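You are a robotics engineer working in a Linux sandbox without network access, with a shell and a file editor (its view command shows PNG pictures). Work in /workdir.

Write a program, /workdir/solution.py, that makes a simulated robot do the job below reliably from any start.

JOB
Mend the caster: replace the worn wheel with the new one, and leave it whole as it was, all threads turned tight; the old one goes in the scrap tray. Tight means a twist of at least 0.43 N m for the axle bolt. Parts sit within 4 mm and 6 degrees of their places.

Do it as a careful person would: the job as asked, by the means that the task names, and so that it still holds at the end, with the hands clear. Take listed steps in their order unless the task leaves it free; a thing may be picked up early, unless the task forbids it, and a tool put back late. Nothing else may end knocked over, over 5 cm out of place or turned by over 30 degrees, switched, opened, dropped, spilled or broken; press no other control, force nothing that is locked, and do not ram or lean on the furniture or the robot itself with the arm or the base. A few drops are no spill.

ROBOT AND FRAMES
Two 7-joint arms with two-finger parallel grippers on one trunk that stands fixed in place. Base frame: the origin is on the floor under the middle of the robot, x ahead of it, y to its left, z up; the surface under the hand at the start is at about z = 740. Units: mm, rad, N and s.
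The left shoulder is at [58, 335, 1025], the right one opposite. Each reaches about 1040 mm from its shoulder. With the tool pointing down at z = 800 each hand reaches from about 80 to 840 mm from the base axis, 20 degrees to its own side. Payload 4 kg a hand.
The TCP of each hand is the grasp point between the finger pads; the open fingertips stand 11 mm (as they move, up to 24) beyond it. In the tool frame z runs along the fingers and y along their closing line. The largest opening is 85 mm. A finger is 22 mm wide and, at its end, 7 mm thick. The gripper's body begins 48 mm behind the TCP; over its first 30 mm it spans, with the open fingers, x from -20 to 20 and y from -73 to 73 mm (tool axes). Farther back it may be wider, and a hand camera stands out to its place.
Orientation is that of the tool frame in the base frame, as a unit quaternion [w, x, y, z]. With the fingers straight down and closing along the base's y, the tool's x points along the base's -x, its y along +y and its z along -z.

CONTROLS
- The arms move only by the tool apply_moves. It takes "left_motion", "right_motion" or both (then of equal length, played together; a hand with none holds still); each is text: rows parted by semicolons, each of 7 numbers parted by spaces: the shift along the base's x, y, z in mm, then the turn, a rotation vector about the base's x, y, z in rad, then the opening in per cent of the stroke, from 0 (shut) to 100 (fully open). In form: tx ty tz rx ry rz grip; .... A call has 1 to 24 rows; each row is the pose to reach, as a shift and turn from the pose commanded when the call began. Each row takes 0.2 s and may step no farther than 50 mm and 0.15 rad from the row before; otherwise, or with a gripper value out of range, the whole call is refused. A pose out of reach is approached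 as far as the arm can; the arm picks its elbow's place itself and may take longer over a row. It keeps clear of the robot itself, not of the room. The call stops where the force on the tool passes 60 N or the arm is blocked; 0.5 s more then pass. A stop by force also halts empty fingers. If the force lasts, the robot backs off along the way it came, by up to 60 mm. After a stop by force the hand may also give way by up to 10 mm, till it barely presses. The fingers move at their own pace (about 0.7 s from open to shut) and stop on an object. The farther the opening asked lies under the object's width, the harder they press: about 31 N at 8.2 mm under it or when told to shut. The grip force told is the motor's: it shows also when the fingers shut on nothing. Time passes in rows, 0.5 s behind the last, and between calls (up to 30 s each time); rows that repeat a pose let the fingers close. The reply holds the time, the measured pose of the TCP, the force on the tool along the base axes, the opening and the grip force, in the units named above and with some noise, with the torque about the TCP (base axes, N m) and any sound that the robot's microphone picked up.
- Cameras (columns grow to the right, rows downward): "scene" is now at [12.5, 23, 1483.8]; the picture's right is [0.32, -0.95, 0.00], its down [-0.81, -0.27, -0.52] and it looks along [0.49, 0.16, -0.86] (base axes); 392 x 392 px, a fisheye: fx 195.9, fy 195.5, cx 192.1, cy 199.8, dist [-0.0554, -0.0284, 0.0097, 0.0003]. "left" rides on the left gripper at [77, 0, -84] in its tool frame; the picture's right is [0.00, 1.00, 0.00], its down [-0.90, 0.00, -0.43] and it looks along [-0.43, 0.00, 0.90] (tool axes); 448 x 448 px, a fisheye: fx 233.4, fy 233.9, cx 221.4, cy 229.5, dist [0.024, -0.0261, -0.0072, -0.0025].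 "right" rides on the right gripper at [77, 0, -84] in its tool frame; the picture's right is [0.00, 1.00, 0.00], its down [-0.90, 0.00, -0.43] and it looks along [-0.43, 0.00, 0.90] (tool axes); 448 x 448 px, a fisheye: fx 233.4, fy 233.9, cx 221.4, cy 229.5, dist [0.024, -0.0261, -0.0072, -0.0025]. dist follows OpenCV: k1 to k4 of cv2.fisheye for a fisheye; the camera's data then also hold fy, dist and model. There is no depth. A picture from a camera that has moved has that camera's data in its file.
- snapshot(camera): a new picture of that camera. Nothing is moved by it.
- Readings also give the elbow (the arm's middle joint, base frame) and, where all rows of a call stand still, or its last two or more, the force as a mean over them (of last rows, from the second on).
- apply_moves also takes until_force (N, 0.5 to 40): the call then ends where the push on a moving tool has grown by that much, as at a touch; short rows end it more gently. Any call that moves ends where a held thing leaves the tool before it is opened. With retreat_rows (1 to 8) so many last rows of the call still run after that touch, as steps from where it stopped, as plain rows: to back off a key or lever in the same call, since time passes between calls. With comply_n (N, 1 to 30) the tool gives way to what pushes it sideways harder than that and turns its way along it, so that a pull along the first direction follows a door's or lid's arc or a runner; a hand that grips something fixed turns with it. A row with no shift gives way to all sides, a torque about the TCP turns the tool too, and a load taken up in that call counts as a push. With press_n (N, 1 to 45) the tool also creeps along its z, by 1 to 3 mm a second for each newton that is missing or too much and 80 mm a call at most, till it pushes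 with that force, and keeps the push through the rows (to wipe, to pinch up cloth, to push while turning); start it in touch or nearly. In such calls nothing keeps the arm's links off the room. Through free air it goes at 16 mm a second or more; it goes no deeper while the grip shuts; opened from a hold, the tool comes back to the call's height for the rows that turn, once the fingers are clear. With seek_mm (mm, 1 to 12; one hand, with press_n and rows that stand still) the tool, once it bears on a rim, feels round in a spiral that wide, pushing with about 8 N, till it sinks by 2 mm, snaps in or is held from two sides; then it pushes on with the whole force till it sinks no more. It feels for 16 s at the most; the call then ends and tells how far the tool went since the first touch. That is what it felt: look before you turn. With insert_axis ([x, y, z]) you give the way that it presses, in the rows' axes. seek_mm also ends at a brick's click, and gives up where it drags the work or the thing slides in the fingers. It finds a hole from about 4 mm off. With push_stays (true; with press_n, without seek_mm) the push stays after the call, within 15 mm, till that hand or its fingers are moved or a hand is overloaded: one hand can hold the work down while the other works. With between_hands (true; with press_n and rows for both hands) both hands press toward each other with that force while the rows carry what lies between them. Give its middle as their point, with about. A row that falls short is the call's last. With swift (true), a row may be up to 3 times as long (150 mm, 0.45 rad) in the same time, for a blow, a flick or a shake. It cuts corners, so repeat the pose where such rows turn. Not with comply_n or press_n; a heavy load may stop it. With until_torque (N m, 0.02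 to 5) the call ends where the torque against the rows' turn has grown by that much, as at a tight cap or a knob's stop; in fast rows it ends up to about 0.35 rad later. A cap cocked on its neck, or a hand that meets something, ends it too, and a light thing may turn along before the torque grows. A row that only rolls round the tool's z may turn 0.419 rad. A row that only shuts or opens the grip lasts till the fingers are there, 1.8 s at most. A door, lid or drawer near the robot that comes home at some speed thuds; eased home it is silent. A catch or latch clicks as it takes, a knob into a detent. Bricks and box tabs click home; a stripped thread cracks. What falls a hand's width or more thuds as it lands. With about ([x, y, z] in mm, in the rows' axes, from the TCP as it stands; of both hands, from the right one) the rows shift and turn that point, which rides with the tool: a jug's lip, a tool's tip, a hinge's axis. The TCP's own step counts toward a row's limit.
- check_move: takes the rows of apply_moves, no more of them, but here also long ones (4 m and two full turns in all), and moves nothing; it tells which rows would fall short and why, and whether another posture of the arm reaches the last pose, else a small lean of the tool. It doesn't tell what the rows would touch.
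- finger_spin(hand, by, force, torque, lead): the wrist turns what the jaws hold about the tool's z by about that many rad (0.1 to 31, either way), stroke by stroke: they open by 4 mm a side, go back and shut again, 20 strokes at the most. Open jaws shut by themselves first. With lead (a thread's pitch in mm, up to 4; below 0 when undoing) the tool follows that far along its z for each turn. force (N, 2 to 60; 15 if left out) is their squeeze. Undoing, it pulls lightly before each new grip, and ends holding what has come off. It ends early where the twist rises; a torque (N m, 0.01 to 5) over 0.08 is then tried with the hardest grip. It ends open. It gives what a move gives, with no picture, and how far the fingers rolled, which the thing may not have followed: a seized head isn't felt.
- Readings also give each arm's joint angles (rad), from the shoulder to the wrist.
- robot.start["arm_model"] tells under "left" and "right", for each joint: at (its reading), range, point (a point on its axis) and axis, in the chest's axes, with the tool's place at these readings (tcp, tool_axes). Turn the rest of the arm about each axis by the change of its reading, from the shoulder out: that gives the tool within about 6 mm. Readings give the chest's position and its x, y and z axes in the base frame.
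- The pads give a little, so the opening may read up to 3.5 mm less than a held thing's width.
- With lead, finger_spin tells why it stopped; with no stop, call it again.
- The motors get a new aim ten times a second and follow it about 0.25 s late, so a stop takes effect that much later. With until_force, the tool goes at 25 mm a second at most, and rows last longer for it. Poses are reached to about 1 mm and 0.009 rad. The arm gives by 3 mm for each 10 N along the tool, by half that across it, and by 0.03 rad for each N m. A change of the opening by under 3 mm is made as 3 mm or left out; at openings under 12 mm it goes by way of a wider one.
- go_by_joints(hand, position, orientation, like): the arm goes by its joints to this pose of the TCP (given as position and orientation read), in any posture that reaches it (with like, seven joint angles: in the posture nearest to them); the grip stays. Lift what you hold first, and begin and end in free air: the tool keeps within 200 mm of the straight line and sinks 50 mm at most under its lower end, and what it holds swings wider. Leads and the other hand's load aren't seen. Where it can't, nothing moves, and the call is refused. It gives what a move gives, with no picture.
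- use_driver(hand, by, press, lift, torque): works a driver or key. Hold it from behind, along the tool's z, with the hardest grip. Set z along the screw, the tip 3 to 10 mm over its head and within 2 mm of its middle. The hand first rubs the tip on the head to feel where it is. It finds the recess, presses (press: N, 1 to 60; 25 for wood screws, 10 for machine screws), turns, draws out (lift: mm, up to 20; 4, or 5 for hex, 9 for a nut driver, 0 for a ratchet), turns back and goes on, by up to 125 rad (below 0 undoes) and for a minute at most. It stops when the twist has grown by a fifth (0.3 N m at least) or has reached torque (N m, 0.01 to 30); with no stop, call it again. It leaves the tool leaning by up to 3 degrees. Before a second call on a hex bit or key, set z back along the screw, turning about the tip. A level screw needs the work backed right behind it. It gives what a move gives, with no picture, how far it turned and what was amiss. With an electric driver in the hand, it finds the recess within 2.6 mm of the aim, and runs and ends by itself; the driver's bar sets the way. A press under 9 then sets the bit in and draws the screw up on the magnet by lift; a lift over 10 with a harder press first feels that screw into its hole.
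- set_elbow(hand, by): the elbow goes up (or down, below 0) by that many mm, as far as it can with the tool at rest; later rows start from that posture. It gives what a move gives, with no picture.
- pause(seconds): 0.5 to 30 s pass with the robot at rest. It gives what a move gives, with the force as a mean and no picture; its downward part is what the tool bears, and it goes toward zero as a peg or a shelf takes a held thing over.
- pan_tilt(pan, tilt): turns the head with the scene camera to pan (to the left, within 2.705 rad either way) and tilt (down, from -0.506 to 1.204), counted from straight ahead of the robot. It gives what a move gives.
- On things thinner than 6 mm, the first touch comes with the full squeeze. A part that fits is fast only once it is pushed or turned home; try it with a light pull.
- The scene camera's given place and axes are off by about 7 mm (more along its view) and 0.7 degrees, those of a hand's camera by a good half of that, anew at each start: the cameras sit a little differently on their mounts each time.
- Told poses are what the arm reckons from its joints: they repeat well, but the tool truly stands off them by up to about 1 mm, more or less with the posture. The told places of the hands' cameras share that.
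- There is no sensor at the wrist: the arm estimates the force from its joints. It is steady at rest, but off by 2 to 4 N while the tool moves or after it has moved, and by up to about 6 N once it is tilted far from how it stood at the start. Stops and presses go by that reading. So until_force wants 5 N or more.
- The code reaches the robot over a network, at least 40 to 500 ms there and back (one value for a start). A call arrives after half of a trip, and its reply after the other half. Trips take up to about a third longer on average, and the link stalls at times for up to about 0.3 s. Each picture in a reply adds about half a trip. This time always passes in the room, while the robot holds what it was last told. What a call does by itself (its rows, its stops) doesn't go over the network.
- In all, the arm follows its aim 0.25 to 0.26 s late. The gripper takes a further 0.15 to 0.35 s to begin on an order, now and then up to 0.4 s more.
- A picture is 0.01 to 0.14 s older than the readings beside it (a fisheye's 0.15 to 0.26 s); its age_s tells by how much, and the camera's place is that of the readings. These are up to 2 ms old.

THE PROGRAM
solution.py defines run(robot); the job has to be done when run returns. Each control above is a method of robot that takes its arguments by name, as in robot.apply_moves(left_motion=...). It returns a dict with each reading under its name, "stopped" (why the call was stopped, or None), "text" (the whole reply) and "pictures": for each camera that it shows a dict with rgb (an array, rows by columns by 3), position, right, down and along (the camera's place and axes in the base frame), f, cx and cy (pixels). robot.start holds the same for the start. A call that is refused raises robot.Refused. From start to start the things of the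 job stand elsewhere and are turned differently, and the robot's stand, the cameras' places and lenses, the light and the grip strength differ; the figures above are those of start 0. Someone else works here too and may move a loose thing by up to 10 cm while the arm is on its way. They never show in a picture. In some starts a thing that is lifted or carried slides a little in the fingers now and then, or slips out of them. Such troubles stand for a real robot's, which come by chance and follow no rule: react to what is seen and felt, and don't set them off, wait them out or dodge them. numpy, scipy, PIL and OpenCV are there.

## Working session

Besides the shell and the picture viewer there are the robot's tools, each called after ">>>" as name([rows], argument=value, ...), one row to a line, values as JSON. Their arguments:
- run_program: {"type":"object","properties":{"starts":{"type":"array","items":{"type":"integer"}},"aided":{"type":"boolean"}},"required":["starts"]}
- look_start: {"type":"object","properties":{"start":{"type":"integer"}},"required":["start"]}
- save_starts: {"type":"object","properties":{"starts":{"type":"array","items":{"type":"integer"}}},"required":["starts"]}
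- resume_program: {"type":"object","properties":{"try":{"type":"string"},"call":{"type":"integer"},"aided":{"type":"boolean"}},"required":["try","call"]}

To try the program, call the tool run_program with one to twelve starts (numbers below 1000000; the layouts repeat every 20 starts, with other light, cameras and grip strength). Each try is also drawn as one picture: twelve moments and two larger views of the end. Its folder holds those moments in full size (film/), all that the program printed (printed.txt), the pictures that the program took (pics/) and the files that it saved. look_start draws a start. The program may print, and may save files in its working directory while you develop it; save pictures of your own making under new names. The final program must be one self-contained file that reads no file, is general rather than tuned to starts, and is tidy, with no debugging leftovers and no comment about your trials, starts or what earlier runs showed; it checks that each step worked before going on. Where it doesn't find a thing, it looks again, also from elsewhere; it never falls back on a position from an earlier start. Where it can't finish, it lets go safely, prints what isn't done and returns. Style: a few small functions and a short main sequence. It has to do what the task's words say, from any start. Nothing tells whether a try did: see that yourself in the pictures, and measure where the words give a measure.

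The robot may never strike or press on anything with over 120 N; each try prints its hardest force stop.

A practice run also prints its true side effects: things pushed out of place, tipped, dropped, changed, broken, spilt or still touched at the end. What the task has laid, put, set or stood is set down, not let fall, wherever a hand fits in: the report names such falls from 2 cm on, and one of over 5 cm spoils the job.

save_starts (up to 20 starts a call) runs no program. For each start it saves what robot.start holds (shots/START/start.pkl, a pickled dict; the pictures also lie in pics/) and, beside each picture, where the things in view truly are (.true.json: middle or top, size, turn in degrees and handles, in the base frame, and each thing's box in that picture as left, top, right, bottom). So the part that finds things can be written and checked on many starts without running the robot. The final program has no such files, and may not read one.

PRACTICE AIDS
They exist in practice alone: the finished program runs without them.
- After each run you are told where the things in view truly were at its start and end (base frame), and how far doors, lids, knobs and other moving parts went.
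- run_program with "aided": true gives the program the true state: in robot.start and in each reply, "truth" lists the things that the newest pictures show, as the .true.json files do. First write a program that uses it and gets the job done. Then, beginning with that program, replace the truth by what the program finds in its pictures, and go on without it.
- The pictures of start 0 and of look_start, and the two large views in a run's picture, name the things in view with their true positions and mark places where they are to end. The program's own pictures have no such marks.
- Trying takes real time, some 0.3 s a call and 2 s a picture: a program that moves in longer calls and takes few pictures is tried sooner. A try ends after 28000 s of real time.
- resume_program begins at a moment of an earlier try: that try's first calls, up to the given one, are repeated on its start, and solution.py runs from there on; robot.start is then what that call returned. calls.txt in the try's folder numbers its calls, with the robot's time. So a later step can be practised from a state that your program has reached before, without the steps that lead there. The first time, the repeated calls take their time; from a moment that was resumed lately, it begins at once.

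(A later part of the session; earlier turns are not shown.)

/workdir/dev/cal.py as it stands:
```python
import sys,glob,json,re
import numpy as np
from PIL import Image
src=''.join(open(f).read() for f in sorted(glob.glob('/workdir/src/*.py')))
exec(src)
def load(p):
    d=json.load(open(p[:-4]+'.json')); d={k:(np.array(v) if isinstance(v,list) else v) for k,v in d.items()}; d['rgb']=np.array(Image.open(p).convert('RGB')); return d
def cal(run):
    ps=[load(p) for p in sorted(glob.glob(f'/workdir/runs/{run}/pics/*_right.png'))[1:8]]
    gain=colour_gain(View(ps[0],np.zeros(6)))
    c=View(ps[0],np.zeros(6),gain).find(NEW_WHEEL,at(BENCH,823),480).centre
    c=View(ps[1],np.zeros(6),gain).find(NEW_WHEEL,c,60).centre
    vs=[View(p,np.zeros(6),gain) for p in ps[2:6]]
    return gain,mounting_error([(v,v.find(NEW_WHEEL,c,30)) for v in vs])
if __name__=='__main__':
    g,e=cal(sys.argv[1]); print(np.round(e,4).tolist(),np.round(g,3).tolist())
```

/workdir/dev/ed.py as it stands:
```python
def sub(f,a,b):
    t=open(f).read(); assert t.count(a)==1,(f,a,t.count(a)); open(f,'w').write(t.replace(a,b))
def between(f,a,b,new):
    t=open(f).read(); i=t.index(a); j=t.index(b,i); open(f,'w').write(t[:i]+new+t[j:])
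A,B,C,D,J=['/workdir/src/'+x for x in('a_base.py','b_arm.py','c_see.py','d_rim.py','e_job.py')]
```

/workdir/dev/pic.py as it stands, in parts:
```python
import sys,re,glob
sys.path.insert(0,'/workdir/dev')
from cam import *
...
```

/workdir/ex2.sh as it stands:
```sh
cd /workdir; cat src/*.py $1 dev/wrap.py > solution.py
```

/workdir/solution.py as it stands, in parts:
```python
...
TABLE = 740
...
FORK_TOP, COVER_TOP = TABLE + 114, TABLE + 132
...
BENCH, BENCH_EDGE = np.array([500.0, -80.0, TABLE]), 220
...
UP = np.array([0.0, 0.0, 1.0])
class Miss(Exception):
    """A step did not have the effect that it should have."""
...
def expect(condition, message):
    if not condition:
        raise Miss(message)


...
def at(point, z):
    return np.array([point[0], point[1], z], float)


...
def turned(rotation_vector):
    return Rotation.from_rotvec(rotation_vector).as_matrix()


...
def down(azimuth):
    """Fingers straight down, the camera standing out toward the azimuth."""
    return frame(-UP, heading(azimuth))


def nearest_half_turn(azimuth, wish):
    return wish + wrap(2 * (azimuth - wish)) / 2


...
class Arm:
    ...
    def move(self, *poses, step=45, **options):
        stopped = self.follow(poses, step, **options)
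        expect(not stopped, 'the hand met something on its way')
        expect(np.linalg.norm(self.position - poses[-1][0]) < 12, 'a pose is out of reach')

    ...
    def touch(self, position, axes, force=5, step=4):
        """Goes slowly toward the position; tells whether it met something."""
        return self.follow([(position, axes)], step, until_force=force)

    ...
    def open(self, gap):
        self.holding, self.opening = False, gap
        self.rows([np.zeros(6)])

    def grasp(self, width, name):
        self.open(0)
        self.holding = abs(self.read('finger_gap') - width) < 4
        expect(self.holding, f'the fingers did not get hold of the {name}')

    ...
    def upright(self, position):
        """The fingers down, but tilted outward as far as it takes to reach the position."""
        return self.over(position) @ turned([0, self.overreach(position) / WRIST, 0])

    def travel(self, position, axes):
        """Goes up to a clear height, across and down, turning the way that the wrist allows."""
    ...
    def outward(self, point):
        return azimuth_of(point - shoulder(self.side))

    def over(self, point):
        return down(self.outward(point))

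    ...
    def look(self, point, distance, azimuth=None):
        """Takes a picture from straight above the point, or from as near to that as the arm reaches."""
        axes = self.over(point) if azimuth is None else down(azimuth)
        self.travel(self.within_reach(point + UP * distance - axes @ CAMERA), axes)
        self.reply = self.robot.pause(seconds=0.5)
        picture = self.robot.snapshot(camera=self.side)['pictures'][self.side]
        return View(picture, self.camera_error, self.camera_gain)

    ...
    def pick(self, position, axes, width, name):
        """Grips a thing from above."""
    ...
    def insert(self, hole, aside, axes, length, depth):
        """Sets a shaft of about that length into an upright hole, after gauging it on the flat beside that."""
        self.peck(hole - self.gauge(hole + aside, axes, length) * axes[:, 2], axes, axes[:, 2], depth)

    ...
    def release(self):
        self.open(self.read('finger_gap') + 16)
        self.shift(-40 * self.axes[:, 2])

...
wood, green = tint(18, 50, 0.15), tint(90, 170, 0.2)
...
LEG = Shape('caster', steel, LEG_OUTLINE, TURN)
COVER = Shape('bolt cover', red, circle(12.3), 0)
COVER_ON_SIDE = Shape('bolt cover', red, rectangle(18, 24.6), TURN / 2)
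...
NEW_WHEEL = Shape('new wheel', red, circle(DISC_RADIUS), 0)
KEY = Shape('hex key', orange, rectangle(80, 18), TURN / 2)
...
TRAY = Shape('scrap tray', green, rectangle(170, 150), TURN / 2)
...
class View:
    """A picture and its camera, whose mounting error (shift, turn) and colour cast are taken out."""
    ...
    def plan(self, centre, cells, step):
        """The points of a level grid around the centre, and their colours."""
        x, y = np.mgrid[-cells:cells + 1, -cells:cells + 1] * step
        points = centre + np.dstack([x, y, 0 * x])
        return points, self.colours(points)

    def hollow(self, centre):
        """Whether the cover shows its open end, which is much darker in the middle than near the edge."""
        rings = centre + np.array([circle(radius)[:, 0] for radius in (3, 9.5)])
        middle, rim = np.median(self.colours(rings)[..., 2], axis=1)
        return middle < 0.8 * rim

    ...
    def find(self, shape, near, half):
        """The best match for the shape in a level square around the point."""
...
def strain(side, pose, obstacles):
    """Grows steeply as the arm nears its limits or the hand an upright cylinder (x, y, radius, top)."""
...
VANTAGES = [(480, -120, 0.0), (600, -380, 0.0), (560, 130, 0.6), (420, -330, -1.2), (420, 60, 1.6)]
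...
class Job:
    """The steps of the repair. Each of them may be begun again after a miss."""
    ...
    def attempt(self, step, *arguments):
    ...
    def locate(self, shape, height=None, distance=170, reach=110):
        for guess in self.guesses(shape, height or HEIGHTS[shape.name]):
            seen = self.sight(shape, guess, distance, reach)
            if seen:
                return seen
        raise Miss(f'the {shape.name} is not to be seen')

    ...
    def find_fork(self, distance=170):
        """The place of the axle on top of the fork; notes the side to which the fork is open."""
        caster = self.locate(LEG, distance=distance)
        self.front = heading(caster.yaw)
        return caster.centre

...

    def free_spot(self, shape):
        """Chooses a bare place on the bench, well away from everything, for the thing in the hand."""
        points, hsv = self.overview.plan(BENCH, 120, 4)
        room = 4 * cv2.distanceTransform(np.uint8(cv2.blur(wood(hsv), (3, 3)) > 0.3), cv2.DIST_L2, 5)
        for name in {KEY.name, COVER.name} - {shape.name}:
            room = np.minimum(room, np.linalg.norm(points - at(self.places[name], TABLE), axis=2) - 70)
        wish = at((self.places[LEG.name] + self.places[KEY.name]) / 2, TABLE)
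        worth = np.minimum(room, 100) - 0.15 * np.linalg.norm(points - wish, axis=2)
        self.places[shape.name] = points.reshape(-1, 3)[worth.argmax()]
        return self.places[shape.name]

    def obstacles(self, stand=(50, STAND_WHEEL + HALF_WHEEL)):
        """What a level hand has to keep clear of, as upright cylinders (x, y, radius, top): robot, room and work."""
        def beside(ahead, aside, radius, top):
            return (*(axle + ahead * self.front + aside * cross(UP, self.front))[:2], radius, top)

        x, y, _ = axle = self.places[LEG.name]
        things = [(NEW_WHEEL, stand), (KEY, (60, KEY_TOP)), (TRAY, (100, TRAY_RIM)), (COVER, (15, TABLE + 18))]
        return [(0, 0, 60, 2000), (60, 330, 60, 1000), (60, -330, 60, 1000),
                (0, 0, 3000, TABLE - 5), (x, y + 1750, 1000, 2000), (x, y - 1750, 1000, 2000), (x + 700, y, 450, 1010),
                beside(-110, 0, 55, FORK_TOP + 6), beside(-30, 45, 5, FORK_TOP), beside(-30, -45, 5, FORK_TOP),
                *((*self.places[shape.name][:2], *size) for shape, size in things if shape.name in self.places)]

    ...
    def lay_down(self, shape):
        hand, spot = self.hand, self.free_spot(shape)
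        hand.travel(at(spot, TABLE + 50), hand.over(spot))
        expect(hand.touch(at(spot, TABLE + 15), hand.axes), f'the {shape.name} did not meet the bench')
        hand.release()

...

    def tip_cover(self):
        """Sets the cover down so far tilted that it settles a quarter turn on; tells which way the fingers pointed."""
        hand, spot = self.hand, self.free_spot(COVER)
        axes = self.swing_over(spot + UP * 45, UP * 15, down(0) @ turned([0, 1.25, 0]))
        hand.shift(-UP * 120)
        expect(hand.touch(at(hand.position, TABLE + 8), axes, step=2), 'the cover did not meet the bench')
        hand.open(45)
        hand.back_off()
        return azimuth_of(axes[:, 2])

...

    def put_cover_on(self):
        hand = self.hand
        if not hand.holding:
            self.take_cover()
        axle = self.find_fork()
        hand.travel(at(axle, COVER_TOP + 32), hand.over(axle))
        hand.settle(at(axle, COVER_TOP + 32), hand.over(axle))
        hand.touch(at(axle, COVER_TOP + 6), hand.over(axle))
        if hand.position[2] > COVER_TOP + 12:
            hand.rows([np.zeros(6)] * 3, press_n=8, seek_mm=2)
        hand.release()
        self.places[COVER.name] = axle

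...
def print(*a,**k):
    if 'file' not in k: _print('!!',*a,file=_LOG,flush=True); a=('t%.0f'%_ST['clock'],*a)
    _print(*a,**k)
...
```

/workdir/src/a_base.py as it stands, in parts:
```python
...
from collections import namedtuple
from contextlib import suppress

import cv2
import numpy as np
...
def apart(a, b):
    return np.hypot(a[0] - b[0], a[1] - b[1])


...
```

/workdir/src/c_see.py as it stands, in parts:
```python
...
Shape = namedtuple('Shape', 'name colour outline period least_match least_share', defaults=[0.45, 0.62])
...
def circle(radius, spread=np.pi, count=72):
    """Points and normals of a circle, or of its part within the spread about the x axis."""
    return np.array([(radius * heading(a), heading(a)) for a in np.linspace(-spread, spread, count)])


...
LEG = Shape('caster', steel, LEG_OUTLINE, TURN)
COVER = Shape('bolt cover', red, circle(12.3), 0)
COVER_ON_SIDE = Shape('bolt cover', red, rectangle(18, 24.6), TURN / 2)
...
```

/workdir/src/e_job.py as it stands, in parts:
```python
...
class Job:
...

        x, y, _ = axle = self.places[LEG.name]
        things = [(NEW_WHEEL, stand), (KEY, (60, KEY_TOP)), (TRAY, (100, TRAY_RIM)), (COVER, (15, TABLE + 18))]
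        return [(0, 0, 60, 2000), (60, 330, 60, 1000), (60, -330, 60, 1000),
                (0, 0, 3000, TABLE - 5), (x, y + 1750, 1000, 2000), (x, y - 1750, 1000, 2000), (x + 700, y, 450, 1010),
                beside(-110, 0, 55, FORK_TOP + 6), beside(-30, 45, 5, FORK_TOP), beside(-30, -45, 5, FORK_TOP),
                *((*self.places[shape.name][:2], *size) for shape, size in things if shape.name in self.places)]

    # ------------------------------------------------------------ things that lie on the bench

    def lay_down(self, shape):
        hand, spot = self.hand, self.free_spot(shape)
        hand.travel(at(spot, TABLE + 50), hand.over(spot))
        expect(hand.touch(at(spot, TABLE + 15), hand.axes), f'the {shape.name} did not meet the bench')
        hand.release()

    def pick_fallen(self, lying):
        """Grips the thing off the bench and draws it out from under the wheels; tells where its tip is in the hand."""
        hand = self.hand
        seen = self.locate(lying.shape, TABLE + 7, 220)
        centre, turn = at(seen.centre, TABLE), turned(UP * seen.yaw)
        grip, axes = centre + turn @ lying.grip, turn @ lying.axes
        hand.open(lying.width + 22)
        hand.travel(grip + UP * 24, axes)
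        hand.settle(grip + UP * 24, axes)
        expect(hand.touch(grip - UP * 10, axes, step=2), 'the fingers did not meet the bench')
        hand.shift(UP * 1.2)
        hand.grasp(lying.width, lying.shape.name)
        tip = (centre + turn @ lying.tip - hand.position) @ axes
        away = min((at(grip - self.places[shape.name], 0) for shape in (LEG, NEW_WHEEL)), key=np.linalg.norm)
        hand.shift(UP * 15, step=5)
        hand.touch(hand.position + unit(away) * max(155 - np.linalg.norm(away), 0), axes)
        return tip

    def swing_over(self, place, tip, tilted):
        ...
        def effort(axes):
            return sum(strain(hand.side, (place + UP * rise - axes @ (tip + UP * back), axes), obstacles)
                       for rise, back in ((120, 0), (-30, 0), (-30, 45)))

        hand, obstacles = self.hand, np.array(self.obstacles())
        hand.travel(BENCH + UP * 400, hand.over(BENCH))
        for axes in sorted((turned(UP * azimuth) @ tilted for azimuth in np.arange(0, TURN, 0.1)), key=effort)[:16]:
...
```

```bash
cd /workdir && sed -e 's/er holder \(\[[^]]*\] y[-0-9]*\).*olt cover/H \1 cover/; s/; orn wheel.*//' runs/082_start3005/log.txt | cut -c1-170 | head -110
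```

```text
  #1 829 r  [403.1 -119.8 1145.4] F[0 -1 2] tz0.16 gap34.0 q7 -0.72   
  #3 snap H [615 -107 799] y-89 cover [672 -302 749] y136 t180
  #4 833 r  [489.4 -139.1 940.1] F[1 -1 -1] tz0.20 gap34.0 q7 -0.34   
  #6 snap H [615 -107 799] y-89 cover [672 -302 749] y136 t180
    see caster [560.2 -107.4 854.0] y181 g0.5 m0.88 s1.00
== put_cover_on 834
  #7 837 r  [595.5 -305.7 894.4] F[0 -1 -2] tz0.34 gap34.0 q7 -0.32   
  #9 snap H [615 -107 799] y-89 cover [672 -302 749] y136 t180
    see bolt cover [672.2 -302.8 758.0] y-0 g-0.1 m1.00 s1.00
  #10 840 r  [595.5 -306.1 843.7] F[0 -1 1] tz0.14 gap34.0 q7 -0.33   
  #12 snap H [615 -107 799] y-89 cover [672 -302 749] y136 t180
    see bolt cover [672.1 -302.9 758.0] y0 g-0.0 m1.00 s1.00
    see bolt cover [671.7 -302.8 758.0] y0 g-0.3 m0.84 s0.47
  #13 843 r  [595.1 -306.3 843.6] F[-0 -0 1] tz0.12 gap43.2 q7 -0.33   
  #14 845 r  [672.6 -303.2 801.2] F[0 -2 -0] tz0.35 gap43.2 q7 -0.28   
  #15 848 r  [671.7 -302.2 766.0] F[-1 1 2] tz0.20 gap43.2 q7 -0.30 {'until_force': 8}  
  #16 849 r  [671.8 -302.9 765.9] F[-1 2 1] tz0.18 gap24.8 q7 -0.30   
  #17 853 r  [499.3 -79.4 1139.6] F[-0 0 1] tz-0.04 gap24.8 q7 -0.23   
  #18 861 r go_by_joints [560.7 -267.5 909.5] F[-2 1 -1] tz0.23 gap24.8 q7 -2.64   
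  #19 862 r  [558.7 -268.4 790.1] F[-0 -3 3] tz0.45 gap24.8 q7 -2.86   
  #20 864 r  [558.3 -268.3 786.2] F[-3 0 -1] tz0.38 gap24.8 q7 -2.86 {'until_force': 5} stopped in row 4 (right hand): the force on the tool changed by as much as was ask
  #21 865 r  [558.2 -268.5 786.3] F[-2 0 -0] tz0.23 gap45.6 q7 -2.86   
  #22 867 r  [537.2 -240.5 797.6] F[-4 -6 -8] tz0.23 gap44.9 q7 -2.83   
  #23 868 r  [539.5 -236.3 983.1] F[-4 1 -2] tz0.45 gap45.6 q7 -2.51   
  #24 877 r go_by_joints [379.9 -468.5 1174.5] F[-1 -0 -0] tz0.12 gap45.6 q7 0.01   
  #25 880 r  [491.0 -287.0 893.5] F[-1 -0 1] tz0.26 gap45.6 q7 -0.11   
  #27 snap H [610 -96 799] y-95 cover [669 -377 752] y-77 t90
    see bolt cover [667.9 -375.7 758.0] y0 g0.1 m0.80 s0.32
  #28 883 r  [591.8 -371.0 893.8] F[0 -2 1] tz0.13 gap45.6 q7 -0.06   
  #30 snap H [610 -96 799] y-95 cover [669 -377 752] y-77 t90
    see bolt cover [670.1 -376.3 758.0] y0 g-0.8 m0.73 s0.47
  #31 886 r  [593.1 -370.4 844.6] F[1 -1 0] tz0.04 gap45.6 q7 -0.07   
  #33 snap H [610 -96 799] y-95 cover [669 -377 752] y-77 t90
    see bolt cover [669.9 -376.1 758.0] y-0 g-1.0 m0.73 s0.49
    see bolt cover [668.9 -376.3 758.0] y13 g-1.0 m0.94 s0.99
  #34 889 r  [593.4 -370.3 844.3] F[0 -1 0] tz0.03 gap42.4 q7 -0.07   
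  #35 892 r  [670.8 -380.5 810.4] F[0 -3 14] tz0.11 gap43.9 q7 0.21   
  #36 893 r  [669.1 -374.7 795.5] F[2 -2 7] tz0.19 gap47.2 q7 0.22   
  #37 894 r  [667.4 -372.1 798.4] F[2 2 4] tz0.20 gap46.0 q7 0.21   
  #38 896 r  [668.7 -376.6 789.7] F[-2 -1 3] tz0.11 gap47.2 q7 0.21 {'until_force': 8} stopped in row 5 (right hand): the force on the tool changed by as much as was aske
!! put_cover_on: the fingers do not get down to the cover
  #39 897 r  [669.5 -377.0 828.4] F[1 -2 0] tz0.20 gap44.4 q7 0.22   
  #40 900 r  [593.1 -371.1 894.7] F[1 -0 -0] tz0.22 gap43.6 q7 -0.05   
  #42 snap H [610 -96 799] y-95 cover [669 -375 752] y-78 t90
    see bolt cover [670.3 -374.5 758.0] y-0 g-0.6 m0.74 s0.54
  #43 903 r  [594.1 -368.3 844.1] F[1 -0 1] tz0.22 gap43.6 q7 -0.06   
  #45 snap H [610 -96 799] y-95 cover [669 -375 752] y-78 t90
    see bolt cover [670.2 -374.2 758.0] y0 g-0.9 m0.74 s0.51
    see bolt cover [669.0 -374.6 758.0] y13 g-0.9 m0.96 s0.99
  #46 905 r  [593.5 -368.4 843.5] F[2 -0 0] tz0.24 gap43.6 q7 -0.06   
  #47 908 r  [671.7 -378.0 810.4] F[-0 -3 14] tz0.25 gap45.1 q7 0.22   
  #48 909 r  [667.7 -371.6 794.6] F[1 -0 7] tz0.06 gap46.4 q7 0.22   
  #49 910 r  [667.7 -373.9 798.7] F[-0 1 1] tz-0.01 gap45.6 q7 0.22   
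  #50 912 r  [668.1 -375.7 796.3] F[0 -1 2] tz0.10 gap46.0 q7 0.22 {'until_force': 8} stopped in row 4 (right hand): the force on the tool changed by as much as was asked
!! put_cover_on: the fingers do not get down to the cover
  #51 913 r  [667.3 -374.4 834.5] F[1 -0 -3] tz0.25 gap43.2 q7 0.22   
  #52 915 r  [594.0 -369.0 894.5] F[-1 0 -1] tz0.08 gap42.8 q7 -0.04   
  #54 snap H [610 -96 799] y-95 cover [709 -256 752] y-130 t90
    see bolt cover [779.0 -284.4 758.0] y0 g-1.2 m0.46 s0.47
  #55 918 r  [702.5 -289.0 894.0] F[0 -0 1] tz0.18 gap42.8 q7 -0.04   
  #57 snap H [610 -96 799] y-95 cover [709 -256 752] y-130 t90
    see bolt cover [710.0 -256.7 758.0] y-0 g-0.7 m0.88 s0.64
  #58 922 r  [633.1 -265.1 893.7] F[1 0 0] tz0.19 gap42.8 q7 -0.06   
  #60 snap H [610 -96 799] y-95 cover [709 -256 752] y-130 t90
    see bolt cover [709.7 -257.4 758.0] y-0 g-0.5 m0.74 s0.47
  #61 925 r  [633.5 -266.2 845.1] F[-0 -0 2] tz0.23 gap42.8 q7 -0.06   
  #63 snap H [610 -96 799] y-95 cover [709 -256 752] y-130 t90
    see bolt cover [710.0 -257.7 758.0] y0 g-0.5 m0.74 s0.51
    see bolt cover [709.2 -257.0 758.0] y140 g-0.6 m1.00 s0.99
  #64 927 r  [633.4 -266.2 844.1] F[0 -3 0] tz0.24 gap42.8 q7 -0.06   
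  #65 931 r  [709.8 -256.9 802.2] F[1 -0 1] tz0.03 gap42.8 q7 -0.76   
  #66 932 r  [708.8 -256.9 801.0] F[3 -2 0] tz0.14 gap42.8 q7 -0.77   
  #67 934 r  [709.2 -257.0 765.4] F[0 -0 3] tz0.17 gap42.8 q7 -0.76 {'until_force': 8}  
  #68 936 r  [709.2 -257.1 765.9] F[0 -0 3] tz0.18 gap24.4 q7 -0.76   
  #69 942 r  [500.4 -79.3 1138.9] F[1 -2 -0] tz0.20 gap24.4 q7 -0.06   
  #70 950 r go_by_joints [561.6 -267.4 909.4] F[-3 1 -1] tz0.57 gap24.4 q7 -2.63   
  #71 952 r  [559.8 -267.9 788.6] F[-10 -3 6] tz1.77 gap24.4 q7 -2.84   
  #72 953 r  [560.2 -268.1 785.9] F[-0 0 -3] tz0.25 gap24.4 q7 -2.85 {'until_force': 5} stopped in row 4 (right hand): the force on the tool changed by as much as was ask
  #73 955 r  [560.2 -268.1 786.1] F[0 0 -3] tz0.24 gap45.1 q7 -2.85   
  #74 956 r  [541.3 -236.7 800.0] F[-4 -5 -3] tz0.74 gap45.1 q7 -2.83   
  #75 958 r  [541.3 -234.8 980.5] F[-2 -2 -3] tz0.44 gap45.1 q7 -2.50   
  #76 966 r go_by_joints [379.9 -468.1 1175.0] F[2 -1 -1] tz0.16 gap45.1 q7 0.01   
  #77 969 r  [491.3 -287.3 893.5] F[-0 -1 1] tz0.24 gap45.1 q7 -0.10   
  #79 snap H [610 -95 799] y-96 cover [580 -256 752] y-143 t90
    see bolt cover [578.7 -256.8 758.0] y-0 g-0.7 m0.72 s0.46
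  #80 972 r  [502.6 -267.7 893.8] F[-0 -2 0] tz0.35 gap45.1 q7 -0.11   
  #82 snap H [610 -95 799] y-96 cover [580 -256 752] y-143 t90
    see bolt cover [577.9 -254.7 758.0] y0 g-0.6 m0.72 s0.46
  #83 975 r  [502.3 -266.2 844.2] F[1 -1 1] tz0.10 gap45.1 q7 -0.13   
  #85 snap H [610 -95 799] y-96 cover [580 -256 752] y-143 t90
    see bolt cover [578.3 -254.5 758.0] y0 g-0.5 m0.74 s0.51
    see bolt cover [579.2 -255.6 758.0] y127 g-0.6 m0.99 s0.97
  #86 978 r  [501.9 -266.0 843.8] F[-0 -2 1] tz0.12 gap42.4 q7 -0.13   
  #87 981 r  [579.8 -256.0 801.5] F[0 -2 1] tz0.22 gap42.4 q7 -1.03   
  #88 982 r  [578.3 -255.0 800.8] F[2 0 -1] tz0.11 gap42.4 q7 -1.03   
  #89 983 r  [579.1 -256.2 800.8] F[1 1 -1] tz0.09 gap42.4 q7 -1.03   
  #90 985 r  [579.6 -255.6 775.8] F[-0 -1 0] tz0.25 gap42.4 q7 -1.02 {'until_force': 8} stopped in row 9 (right hand): the force on the tool changed by as much as was ask
!! put_cover_on: the fingers do not get down to the cover
  #91 987 r  [579.6 -255.7 816.1] F[2 0 -0] tz0.19 gap42.4 q7 -1.03   
  #92 990 r  [501.6 -265.5 893.9] F[0 -2 1] tz0.13 gap42.4 q7 -0.11   
  #94 snap H [610 -95 799] y-96 cover [580 -256 752] y-143 t90
    see bolt cover [578.0 -254.6 758.0] y0 g-0.6 m0.72 s0.47
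  #95 993 r  [502.2 -265.6 843.9] F[-1 -0 2] tz0.06 gap42.4 q7 -0.12   
  #97 snap H [610 -95 799] y-96 cover [580 -256 752] y-143 t90
    see bolt cover [578.1 -254.5 758.0] y-0 g-0.6 m0.73 s0.50
    see bolt cover [578.9 -255.7 758.0] y127 g-0.7 m0.99 s0.97
  #98 995 r  [501.8 -265.9 843.9] F[-0 -1 3] tz0.08 gap42.4 q7 -0.12   
  #99 999 r  [578.9 -255.6 801.3] F[0 1 3] tz0.28 gap42.4 q7 -1.03   
  #100 1001 r  [578.7 -255.5 776.1] F[1 0 1] tz0.32 gap42.4 q7 -1.02 {'until_force': 8} stopped in row 9 (right hand): the force on the tool changed by as much as was ask
!! put_cover_on: the fingers do not get down to the cover
```

```bash
cd /workdir && for r in $(grep -l "slipped" runs/0[6-8]*/printed.txt | xargs -n1 dirname); do echo "$(basename $r): $(grep slipped $r/printed.txt | sed 's/^t[0-9]* //; s/: it slipped.*//' | tr '\n' ' ') $(grep -c 'Not done' $r/printed.txt) $(grep -o 'olt cover [^;]*' $r/log.txt 2>/dev/null | grep ' t[0-9]' | tail -1)"; done; ls -d runs/0[6-8]* | wc -l
```

```text
068_start200: fit_new_wheel  1 olt cover [345 -71 749] y-96 t0
068_start410: tighten_bolt  1 olt cover [477 -70 749] y-152 t0
075_start410: tighten_bolt  0 olt cover [477 -70 749] y-152 t0
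077_start1013: lay_cover_down park_bolt scrap_worn_wheel  1 
077_start1020: return_key  0 
078_start2005: put_bolt_in  0 olt cover [560 -108 864] y-88 t0
078_start2009: lay_cover_down return_key  1 olt cover [400 -233 749] y-127 t0
081_start3005: lay_cover_down  1 olt cover [560 -108 871] y156 t180
73
```

```bash
cd /workdir && cat > /tmp/e.py <<'E'
import sys; sys.path.insert(0,'/workdir/dev')
from ed import *
between(J,'    def free_spot(self, shape):','    def obstacles(','''    def room(self, shape):
        """Points of the bench, and how far each of them is from everything but the thing in the hand."""
        points, hsv = self.overview.plan(BENCH, 120, 4)
        room = 4 * cv2.distanceTransform(np.uint8(cv2.blur(wood(hsv), (3, 3)) > 0.3), cv2.DIST_L2, 5)
        for name in {KEY.name, COVER.name} - {shape.name}:
            room = np.minimum(room, np.linalg.norm(points - at(self.places[name], TABLE), axis=2) - 70)
        return points.reshape(-1, 3), room.ravel()

''')
sub(J,'''        hand, spot = self.hand, self.free_spot(shape)
        hand.travel(at(spot, TABLE + 50), hand.over(spot))
''','''        """Sets what it holds on a bare place between the caster and the key."""
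        hand, (points, room) = self.hand, self.room(shape)
        wish = at((self.places[LEG.name] + self.places[KEY.name]) / 2, TABLE)
        worth = np.minimum(room, 100) - 0.15 * np.linalg.norm(points - wish, axis=1)
        self.places[shape.name] = spot = points[worth.argmax()]
        hand.travel(at(spot, TABLE + 50), hand.over(spot))
''')
between(J,'    def tip_cover(self):','    def put_cover_on(','''    def turn_cover_over(self, quarters):
        """Rocks the held cover over on the bench, a quarter turn with each new grip, where the hand has most room."""
        def pose(place, tilt, height):
            axes = down(hand.outward(place[0]) + place[1]) @ turned([0, tilt, 0])
            return place[0] + UP * height - 12 * axes[:, 2], axes

        hand, (points, room), tilts = self.hand, self.room(COVER), np.linspace(-0.55, 0.95, 12)
        obstacles = np.array([*self.obstacles(), (*self.places[LEG.name][:2], 70, FORK_TOP)])
        best = min(((spot, twist) for spot in points[room > 60][::97] for twist in np.linspace(-1.5, 1.5, 5)),
                   key=lambda place: sum(strain(hand.side, pose(place, tilt, 18), obstacles) for tilt in tilts[::11]))
        self.places[COVER.name] = best[0]
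        hand.travel(*pose(best, 0, 40))
        for start in [4, 0][:quarters]:
            expect(hand.touch(*pose(best, tilts[start], 5), step=2), 'the cover did not meet the bench')
            hand.open(34)
            hand.move(*(pose(best, tilt, 18) for tilt in tilts[start:]))
            hand.grasp(25, 'cover')
            hand.move(*(pose(best, tilt, 28) for tilt in tilts[::-1]))
        hand.touch(*pose(best, tilts[0], 5), step=2)
        hand.release()
        hand.move(pose(best, 0, 150))

    def take_cover(self):
        """Grips the cover on the bench. One that lies on its side or upside down is first turned upright."""
        hand = self.hand
        for _ in range(4):
            centre = self.locate(COVER._replace(least_share=0), TABLE + 18, 220).centre
            view = hand.look(centre, 170)
            flat, lying = (view.find(shape, centre, 10) for shape in (COVER, COVER_ON_SIDE))
            if lying.share > flat.share:
                seen, quarters, azimuth = lying, 1, lying.yaw
            else:
                seen, quarters, azimuth = flat, 2 * view.hollow(flat.centre), hand.outward(centre) + self.misses
            hand.pick(seen.centre + UP * 8, down(nearest_half_turn(azimuth, hand.outward(centre))), 25, 'cover')
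            if not quarters:
                return
            self.turn_cover_over(quarters)
        raise Miss('the cover does not come to stand')

''')
E
python /tmp/e.py && cat > dev/x4.py <<'E'
def _load(p):
    import json
    from PIL import Image
    d=json.load(open(p[:-4]+'.json')); d={k:(np.array(v) if isinstance(v,list) else v) for k,v in d.items()}; d['rgb']=np.array(Image.open(p).convert('RGB')); return d
def run(robot):
    job = Job(robot); hand = job.hand
    hand.camera_error = np.array([-1.529, 1.3452, -6.5417, -0.0034, 0.0068, 0.0032]); hand.camera_gain = np.array([0.753, 0.743, 0.729])
    x, y, azimuth = VANTAGES[0]
    try: job.overview = View(_load('/workdir/runs/081_start3005/pics/007_right.png'), np.zeros(6), hand.camera_gain)
    except Exception as e: print(e); job.overview = hand.look(np.array([x, y, TABLE]), 490, azimuth)
    job.places.update({LEG.name: np.array([560.,-107.8,854]), TRAY.name: np.array([559.,178,780]), KEY.name: np.array([637.,-452,860]), COVER.name: np.array([672.,-302,758]), NEW_WHEEL.name: np.array([512.,-294,823])})
    job.find_fork()
    job.attempt(job.put_cover_on)
    job.attempt(job.press_cover)
    job.find_fork()
E
sh ex2.sh dev/x4.py; python -m pyflakes solution.py | head
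```

```text
python3.13: No module named pyflakes
```

>>> resume_program(try="runs/081_start3005", call=305, aided=true)

```text
start 3005: the program ran to its end; ended at 940 s after 66 calls; force stops 0; side effects: none; picture: runs/083_start3005/film.png
truly, at the start (base frame, mm): caster holder middle [615.0, -107.0, 799.0], turned -89.0 degrees; new wheel middle [512.0, -294.0, 809.0], turned -99.0 degrees; thread guard middle [560.0, -108.0, 834.0], turned -89.0 degrees; bolt cover middle [560.0, -108.0, 863.0], turned -89.0 degrees; worn wheel middle [560.0, -108.0, 826.0], turned -89.0 degrees; scrap tray top [560.0, 180.0, 744.0], turned -90.0 degrees; scrap tray middle [560.0, 180.0, 760.0], turned -90.0 degrees; wheel stand middle [512.0, -294.0, 770.0], turned -99.0 degrees; hex key middle [637.0, -452.0, 804.0], turned -93.0 degrees
truly, at the end (base frame, mm): caster holder middle [615.0, -107.0, 799.0], turned -89.0 degrees; new wheel middle [561.0, -108.0, 826.0], turned -69.0 degrees; thread guard middle [561.0, -108.0, 834.0], turned -60.0 degrees; bolt cover middle [560.0, -108.0, 863.0], turned -174.0 degrees; worn wheel middle [550.0, 170.0, 758.0], turned -49.0 degrees; scrap tray top [561.0, 180.0, 744.0], turned -90.0 degrees; wheel stand middle [512.0, -294.0, 770.0], turned -99.0 degrees; hex key middle [639.0, -451.0, 804.0], turned -94.0 degrees; scrap tray middle [561.0, 180.0, 760.0], turned -90.0 degrees; leaflet middle [857.0, -163.0, 873.0], turned -92.0 degrees; tool block middle [658.0, -443.0, 765.0], turned -93.0 degrees
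t940 end
```

```bash
cd /workdir && cat > dev/cv.sh <<'E'
sed -e 's/er holder \(\[[^]]*\] y[-0-9]*\).*olt cover/H \1 cover/; s/; orn wheel.*//; s/stopped in row.*/STOP/; s/ q7 [-0-9.]*//' /workdir/runs/$1/log.txt | cut -c1-130
E
sh dev/cv.sh 083_start3005 | sed -n 6,62p
```

```text
  #6 snap H [615 -107 799] y-89 cover [672 -302 749] y136 t180
    see bolt cover [671.7 -303.0 758.0] y0 g-0.1 m1.00 s1.00
  #7 837 r  [595.1 -306.7 844.3] F[0 -2 1] tz0.17 gap34.0   
  #9 snap H [615 -107 799] y-89 cover [672 -302 749] y136 t180
    see bolt cover [672.1 -302.8 758.0] y-0 g-0.0 m1.00 s1.00
    see bolt cover [672.0 -302.8 758.0] y-0 g-0.2 m0.84 s0.46
  #10 840 r  [594.8 -307.7 844.4] F[0 -2 -1] tz0.15 gap43.2   
  #11 842 r  [672.2 -302.4 801.4] F[1 -1 -0] tz0.15 gap43.2   
  #12 844 r  [672.3 -303.0 765.5] F[2 -2 2] tz0.03 gap43.2 {'until_force': 8}  
  #13 846 r  [672.4 -302.7 767.1] F[0 -1 2] tz0.19 gap24.8   
  #14 851 r  [399.5 -560.5 790.8] F[0 -1 1] tz0.22 gap24.8   
  #15 855 r  [400.2 -559.9 767.0] F[1 -1 1] tz0.14 gap24.8 {'until_force': 5} STOP
  #16 856 r  [400.2 -559.9 767.0] F[2 -1 1] tz0.14 gap33.6   
  #17 858 r  [394.1 -568.0 765.4] F[1 -1 3] tz-0.01 gap33.6   
  #18 860 r  [394.2 -568.1 765.0] F[2 -2 4] tz0.19 gap24.8   
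  #19 864 r  [403.9 -554.3 777.8] F[1 0 0] tz0.20 gap24.4   
  #20 866 r  [403.0 -554.7 766.1] F[-1 -1 0] tz0.34 gap24.4 {'until_force': 5} STOP
  #21 868 r  [403.0 -554.7 766.1] F[-1 -1 0] tz0.32 gap34.4   
  #22 871 r  [394.8 -567.9 765.5] F[1 -2 2] tz0.05 gap34.4   
  #23 872 r  [394.3 -568.1 765.2] F[2 -1 2] tz0.07 gap24.4   
  #24 875 r  [404.4 -555.1 778.4] F[-1 -0 1] tz0.37 gap24.4   
  #25 878 r  [403.0 -554.8 766.0] F[-0 2 1] tz0.36 gap24.4 {'until_force': 5} STOP
  #26 879 r  [403.3 -554.9 765.9] F[0 2 1] tz0.25 gap40.4   
  #27 880 r  [416.0 -538.3 800.2] F[-3 -1 -1] tz0.22 gap40.4   
  #28 882 r  [401.3 -559.8 902.1] F[0 -0 -1] tz0.28 gap40.0   
  #29 885 r  [335.3 -517.2 893.4] F[0 -0 0] tz0.02 gap40.0   
  #31 snap H [615 -107 799] y-89 cover [397 -562 749] y127 t0
    see bolt cover [396.7 -562.0 758.0] y-0 g-0.7 m1.00 s1.00
  #32 888 r  [333.3 -517.9 844.0] F[-0 -2 0] tz0.18 gap40.4   
  #34 snap H [615 -107 799] y-89 cover [397 -562 749] y127 t0
    see bolt cover [396.9 -561.9 758.0] y-0 g-0.7 m1.00 s1.00
    see bolt cover [396.9 -561.9 758.0] y1 g-1.0 m0.90 s0.47
  #35 892 r  [333.3 -518.1 844.2] F[-0 -2 0] tz0.17 gap43.2   
  #36 894 r  [397.2 -561.9 800.6] F[1 1 -0] tz0.21 gap43.2   
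  #37 897 r  [396.4 -562.4 766.3] F[-1 -3 1] tz0.16 gap43.2 {'until_force': 8}  
  #38 898 r  [397.3 -562.2 766.2] F[0 0 -1] tz0.16 gap24.8   
  #39 903 r  [489.3 -138.5 940.3] F[1 -0 1] tz0.39 gap24.8   
  #41 snap H [615 -107 799] y-89 cover [490 -139 923] y-174 t1
    see caster [560.1 -107.7 854.0] y181 g0.5 m0.89 s1.00
  #42 906 r  [560.1 -107.1 903.9] F[1 -1 -1] tz0.26 gap24.8   
  #43 909 r  [560.1 -107.5 881.0] F[-0 0 -2] tz0.07 gap24.8 {'until_force': 5} STOP
  #44 910 r  [560.2 -107.5 881.2] F[0 0 -2] tz0.07 gap41.2   
  #45 911 r  [559.7 -108.3 921.0] F[-1 -0 2] tz0.20 gap41.2   
== press_cover 911
  #46 912 r  [489.9 -138.7 940.2] F[3 -1 -0] tz0.16 gap41.2   
  #48 snap H [615 -107 799] y-89 cover [560 -108 864] y-174 t0
    see caster [560.1 -107.5 854.0] y181 g0.5 m0.87 s1.00
  #49 916 r  [489.9 -138.8 958.1] F[1 -2 -3] tz0.31 gap41.2   
  #51 snap H [615 -107 799] y-89 cover [560 -108 864] y-174 t0
    see bolt cover [559.7 -107.8 872.0] y0 g-0.2 m1.00 s1.00
  #52 919 r  [489.7 -139.9 958.1] F[3 -2 -1] tz0.29 gap0.0   
  #53 920 r  [560.0 -106.8 924.3] F[-0 -1 -2] tz0.10 gap0.0   
  #54 923 r  [559.6 -108.7 900.4] F[2 -1 -1] tz0.23 gap0.0 {'until_force': 5} STOP
  #55 924 r  [559.6 -107.5 895.2] F[-11 -7 41] tz0.30 gap0.0 {'press_n': 42}  heard=snap
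  #56 926 r  [559.8 -107.6 909.8] F[1 -2 -2] tz0.17 gap0.0   
  #57 926 r  [559.6 -107.6 910.3] F[1 -1 -1] tz0.17 gap0.0   
  #58 928 r  [559.4 -108.5 924.5] F[0 1 -0] tz0.06 gap0.0   
```

```bash
cd /workdir && cat > /tmp/e.py <<'E'
import sys; sys.path.insert(0,'/workdir/dev')
from ed import *
between(J,'        hand, (points, room), tilts =','        self.places[COVER.name] = best[0]','''        def effort(place):
            rocking = sum(strain(hand.side, pose(place, tilt, 18), obstacles) for tilt in (tilts[0], tilts[-1]))
            return rocking + apart(place[0], BENCH) / 1000

        hand, (points, room), tilts = self.hand, self.room(COVER), np.linspace(-0.55, 0.95, 12)
        obstacles = np.array([*self.obstacles(), (*self.places[LEG.name][:2], 70, FORK_TOP)])
        best = min(((spot, twist) for spot in points[room > 60][::97] for twist in np.linspace(-1.5, 1.5, 5)), key=effort)
''')
sub(J,'''        best = min(((spot, twist) for spot in points[room > 60][::97] for twist in np.linspace(-1.5, 1.5, 5)), key=effort)
''','''        best = min(product(points[room > 60][::97], np.linspace(-1.5, 1.5, 5)), key=effort)
''')
sub(A,'from contextlib import suppress\n','from contextlib import suppress\nfrom itertools import product\n')
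E
python /tmp/e.py; wc -l runs/082_start3005/calls.txt; sed -n '360,370p' runs/082_start3005/calls.txt; sed -i 's/COVER.name: np.array(\[672.,-302,758\])/COVER.name: np.array([700.,-262,758])/; s/LEG.name: np.array(\[560.,-107.8,854\])/LEG.name: np.array([556.,-88,854])/' dev/x4.py; sh ex2.sh dev/x4.py; grep -n "see " runs/077_start1013/log.txt 2>/dev/null| head -3; ls runs/077_start1013 runs/077_start1013/pics | head -12; cat runs/077_start1013/calls.txt | sed -n '318,333p' | tr '\n' ';'
```

```text
418 runs/082_start3005/calls.txt
360 918.3 s apply_moves
361 919.5 s pause
362 919.8 s snapshot
363 921.6 s apply_moves
364 922.8 s pause
365 923.0 s snapshot
366 924.7 s apply_moves
367 926.0 s pause
368 926.2 s snapshot
369 927.2 s apply_moves
370 930.9 s apply_moves
runs/077_start1013:
calls.txt
film
film.png
pics
printed.txt
solution.py

runs/077_start1013/pics:
000_left.json
000_left.png
000_right.json
318 792.7 s apply_moves;319 793.9 s pause;320 794.1 s snapshot;321 795.1 s apply_moves;322 797.0 s apply_moves;323 799.6 s apply_moves;324 800.9 s apply_moves;325 802.8 s apply_moves;326 804.0 s pause;327 804.2 s snapshot;328 805.2 s apply_moves;329 807.1 s apply_moves;330 808.0 s apply_moves;331 810.6 s apply_moves;332 811.7 s apply_moves;333 813.8 s apply_moves;
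```

>>> resume_program(try="runs/082_start3005", call=365, aided=true)

```text
start 3005: the program ran to its end; ended at 1110 s after 115 calls; force stops 0; side effects: none; picture: runs/084_start3005/film.png
truly, at the start (base frame, mm): caster holder middle [615.0, -107.0, 799.0], turned -89.0 degrees; new wheel middle [512.0, -294.0, 809.0], turned -99.0 degrees; thread guard middle [560.0, -108.0, 834.0], turned -89.0 degrees; bolt cover middle [560.0, -108.0, 863.0], turned -89.0 degrees; worn wheel middle [560.0, -108.0, 826.0], turned -89.0 degrees; scrap tray top [560.0, 180.0, 744.0], turned -90.0 degrees; scrap tray middle [560.0, 180.0, 760.0], turned -90.0 degrees; wheel stand middle [512.0, -294.0, 770.0], turned -99.0 degrees; hex key middle [637.0, -452.0, 804.0], turned -93.0 degrees
truly, at the end (base frame, mm): caster holder middle [610.0, -98.0, 799.0], turned -94.0 degrees; new wheel middle [556.0, -92.0, 826.0], turned -77.0 degrees; thread guard middle [555.0, -93.0, 834.0], turned -70.0 degrees; axle bolt middle [555.0, -94.0, 827.0], turned 139.0 degrees; bolt cover middle [555.0, -94.0, 863.0], turned 75.0 degrees; worn wheel middle [550.0, 170.0, 758.0], turned -49.0 degrees; scrap tray top [561.0, 180.0, 744.0], turned -90.0 degrees; wheel stand middle [512.0, -294.0, 770.0], turned -99.0 degrees; hex key middle [630.0, -420.0, 804.0], turned -92.0 degrees; scrap tray middle [561.0, 180.0, 760.0], turned -90.0 degrees; tool block middle [650.0, -412.0, 765.0], turned -92.0 degrees; leaflet middle [875.0, -163.0, 873.0], turned -89.0 degrees
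t944 put_cover_on: the fingers do not get down to the cover
t974 put_cover_on: the fingers do not get down to the cover
t990 put_cover_on: the fingers do not get down to the cover
t1110 end
```

```bash
cd /workdir && sh dev/cv.sh 084_start3005 | grep -v " r  " | head -32; python - <<'E'
import sys; sys.path.insert(0,'/workdir/dev')
from cal import *
g,e=cal('077_start1013')
v=View(load('/workdir/runs/077_start1013/pics/007_right.png'),e,g)
for s,h in ((LEG,854),(NEW_WHEEL,823),(KEY,860),(TRAY,780)): print(s.name, v.find(s,at(BENCH,h),480).centre.round())
p=sorted(glob.glob('/workdir/runs/077_start1013/pics/*_right.png')); print(p[-1]); print(View(load(p[-1]),e,g).find(COVER,at(load(p[-1])['position'],758),200))
E
```

```text
  #3 snap H [610 -98 799] y-94 cover [573 -300 749] y60 t180
    see caster [555.1 -94.0 854.0] y175 g0.4 m0.86 s1.00
== put_cover_on 928
  #6 snap H [610 -98 799] y-94 cover [573 -300 749] y60 t180
    see bolt cover [780.1 -290.3 758.0] y0 g2.0 m0.49 s0.56
  #9 snap H [610 -98 799] y-94 cover [573 -300 749] y60 t180
    see bolt cover [778.5 -287.4 758.0] y-0 g1.7 m0.46 s0.32
  #12 snap H [610 -98 799] y-94 cover [573 -300 749] y60 t180
    see bolt cover [779.0 -287.9 758.0] y0 g2.1 m0.48 s0.33
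    see bolt cover [773.8 -285.5 758.0] y153 g-1.0 m0.57 s0.41
!! put_cover_on: the fingers do not get down to the cover
  #19 snap H [610 -98 799] y-94 cover [573 -300 749] y60 t180
    see bolt cover [803.6 -293.1 758.0] y0 g0.7 m0.56 s0.38
  #22 snap H [610 -98 799] y-94 cover [573 -300 749] y60 t180
    see bolt cover [803.8 -292.5 758.0] y0 g1.3 m0.45 s0.33
  #25 snap H [610 -98 799] y-94 cover [573 -300 749] y60 t180
    see bolt cover [569.7 -300.1 758.0] y0 g0.1 m0.99 s0.90
  #28 snap H [610 -98 799] y-94 cover [573 -300 749] y60 t180
    see bolt cover [572.0 -300.8 758.0] y0 g0.1 m1.00 s1.00
  #31 snap H [610 -98 799] y-94 cover [573 -300 749] y60 t180
    see bolt cover [572.1 -300.7 758.0] y0 g0.1 m1.00 s1.00
    see bolt cover [572.6 -300.7 758.0] y-0 g-0.2 m0.81 s0.47
!! put_cover_on: the fingers do not get down to the cover
  #40 snap H [610 -98 799] y-94 cover [573 -300 749] y60 t180
    see bolt cover [572.0 -301.0 758.0] y-0 g0.2 m1.00 s1.00
  #43 snap H [610 -98 799] y-94 cover [573 -300 749] y60 t180
    see bolt cover [572.1 -300.8 758.0] y0 g0.2 m1.00 s1.00
    see bolt cover [572.7 -300.8 758.0] y-2 g-0.1 m0.82 s0.49
!! put_cover_on: the fingers do not get down to the cover
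  #50 snap H [610 -98 799] y-94 cover [573 -300 749] y60 t180
    see bolt cover [571.9 -300.9 758.0] y-0 g0.1 m1.00 s1.00
  #53 snap H [610 -98 799] y-94 cover [573 -300 749] y60 t180
caster [ 495. -155.  854.]
new wheel [ 489. -338.  823.]
hex key [ 562. -491.  860.]
scrap tray [507. 120. 780.]
/workdir/runs/077_start1013/pics/384_right.png
Sighting(centre=array([ 532.17943284, -287.24576382,  758.        ]), yaw=np.float64(2.5679065925163144e-35), growth=np.float64(0.2718349718221102), match=0.9999999403953552, share=np.float64(1.0))
```

```bash
cd /workdir && cat > /tmp/e.py <<'E'
import sys; sys.path.insert(0,'/workdir/dev')
from ed import *
sub(C,"COVER = Shape('bolt cover', red, circle(12.3), 0)","COVER = Shape('bolt cover', red, circle(12.3), 0, 0.62)")
sub(J,'''    # ------------------------------------------------------------ things that lie on the bench
''','''    def effort(self, poses):
        """How hard it is for the right hand to take the poses while a wheel is in the fork."""
        obstacles = np.array([*self.obstacles(), (*self.places[LEG.name][:2], 70, FORK_TOP)])
        return sum(strain(self.hand.side, pose, obstacles) for pose in poses)

    # ------------------------------------------------------------ things that lie on the bench
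''')
sub(J,'''            return sum(strain(hand.side, (place + UP * rise - axes @ (tip + UP * back), axes), obstacles)
                       for rise, back in ((120, 0), (-30, 0), (-30, 45)))

        hand, obstacles = self.hand, np.array(self.obstacles())
''','''            return self.effort((place + UP * rise - axes @ (tip + UP * back), axes)
                               for rise, back in ((120, 0), (-30, 0), (-30, 45)))

        hand = self.hand
''')
between(J,'        def effort(place):','        self.places[COVER.name] = best[0]','''        hand, (points, room), tilts = self.hand, self.room(COVER), np.linspace(-0.55, 0.95, 12)
        best = min(product(points[room > 60][::97], np.linspace(-1.5, 1.5, 5)), key=lambda place: (
            self.effort(pose(place, tilt, 18) for tilt in tilts[[0, -1]]) + apart(place[0], BENCH) / 1000))
''')
between(J,'            if lying.share > flat.share:','            if not quarters:','''            expect(max(flat.share, lying.share) > 0.6, 'it is not clear how the cover lies')
            if lying.share > flat.share:
                grip, quarters, azimuths = lying.centre + UP * 8, 1, [lying.yaw]
            else:
                grip, quarters, azimuths = flat.centre + UP * 8, 2 * view.hollow(flat.centre), np.arange(7) * np.pi / 7
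            ways = sorted((down(nearest_half_turn(azimuth, hand.outward(grip))) for azimuth in azimuths),
                          key=lambda axes: self.effort([(grip, axes)]))
            hand.pick(grip, ways[self.misses % len(ways)], 25, 'cover')
''')
E
python /tmp/e.py; cat > dev/x5.py <<'E'
def _load(p):
    import json
    from PIL import Image
    d=json.load(open(p[:-4]+'.json')); d={k:(np.array(v) if isinstance(v,list) else v) for k,v in d.items()}; d['rgb']=np.array(Image.open(p).convert('RGB')); return d
def run(robot):
    job = Job(robot); hand = job.hand
    hand.camera_error = np.array([-1.4851, -2.1565, 5.4327, -0.0004, 0.0038, 0.0011]); hand.camera_gain = np.array([1.055, 1.066, 1.082])
    job.overview = View(_load('/workdir/runs/077_start1013/pics/007_right.png'), np.zeros(6), hand.camera_gain)
    job.places.update({LEG.name: np.array([495.,-155,854]), TRAY.name: np.array([507.,120,780]), KEY.name: np.array([562.,-491,860]), COVER.name: np.array([400.,-262,758]), NEW_WHEEL.name: np.array([489.,-338,823])})
    job.find_fork()
    job.attempt(job.put_cover_on)
    job.attempt(job.press_cover)
    job.find_fork()
E
sh ex2.sh dev/x5.py; awk 'length>120' src/*.py
```

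```text
(no output)
```

>>> resume_program(try="runs/077_start1013", call=332, aided=true)

```text
start 1013: the program ran to its end; ended at 1006 s after 107 calls; force stops 0; side effects: none; picture: runs/085_start1013/film.png
truly, at the start (base frame, mm): caster holder middle [546.0, -169.0, 799.0], turned -105.0 degrees; new wheel middle [485.0, -338.0, 809.0], turned -88.0 degrees; thread guard middle [493.0, -155.0, 834.0], turned -105.0 degrees; bolt cover middle [493.0, -155.0, 863.0], turned -105.0 degrees; worn wheel middle [493.0, -155.0, 826.0], turned -105.0 degrees; scrap tray top [510.0, 130.0, 744.0], turned -90.0 degrees; wheel stand middle [485.0, -338.0, 770.0], turned -88.0 degrees; hex key middle [558.0, -496.0, 804.0], turned -103.0 degrees; tool block middle [580.0, -491.0, 765.0], turned -103.0 degrees; scrap tray middle [510.0, 130.0, 760.0], turned -90.0 degrees
truly, at the end (base frame, mm): 
t840 put_cover_on: the fingers do not get down to the cover
t856 put_cover_on: the fingers do not get down to the cover
t871 put_cover_on: the fingers do not get down to the cover
t916 put_cover_on: the fingers did not get hold of the cover
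t1003 put_cover_on: the fingers did not get hold of the cover
t1006 .py", line 1209, in run
    try: _run(_Robot(robot))
         ~~~~^^^^^^^^^^^^^^^
  File "solution.py", line 1166, in run
    job.attempt(job.put_cover_on)
    ~~~~~~~~~~~^^^^^^^^^^^^^^^^^^
  File "solution.py", line 1197, in _att
    _l('== %s %.0f'%(step.__name__,_ST['clock'])); return _attempt(self,step,*a)
                                                          ~~~~~~~~^^^^^^^^^^^^^^
  File "solution.py", line 625, in attempt
    raise GiveUp(step.__name__)
<run_path>.GiveUp: put_cover_on

t1006 end
```

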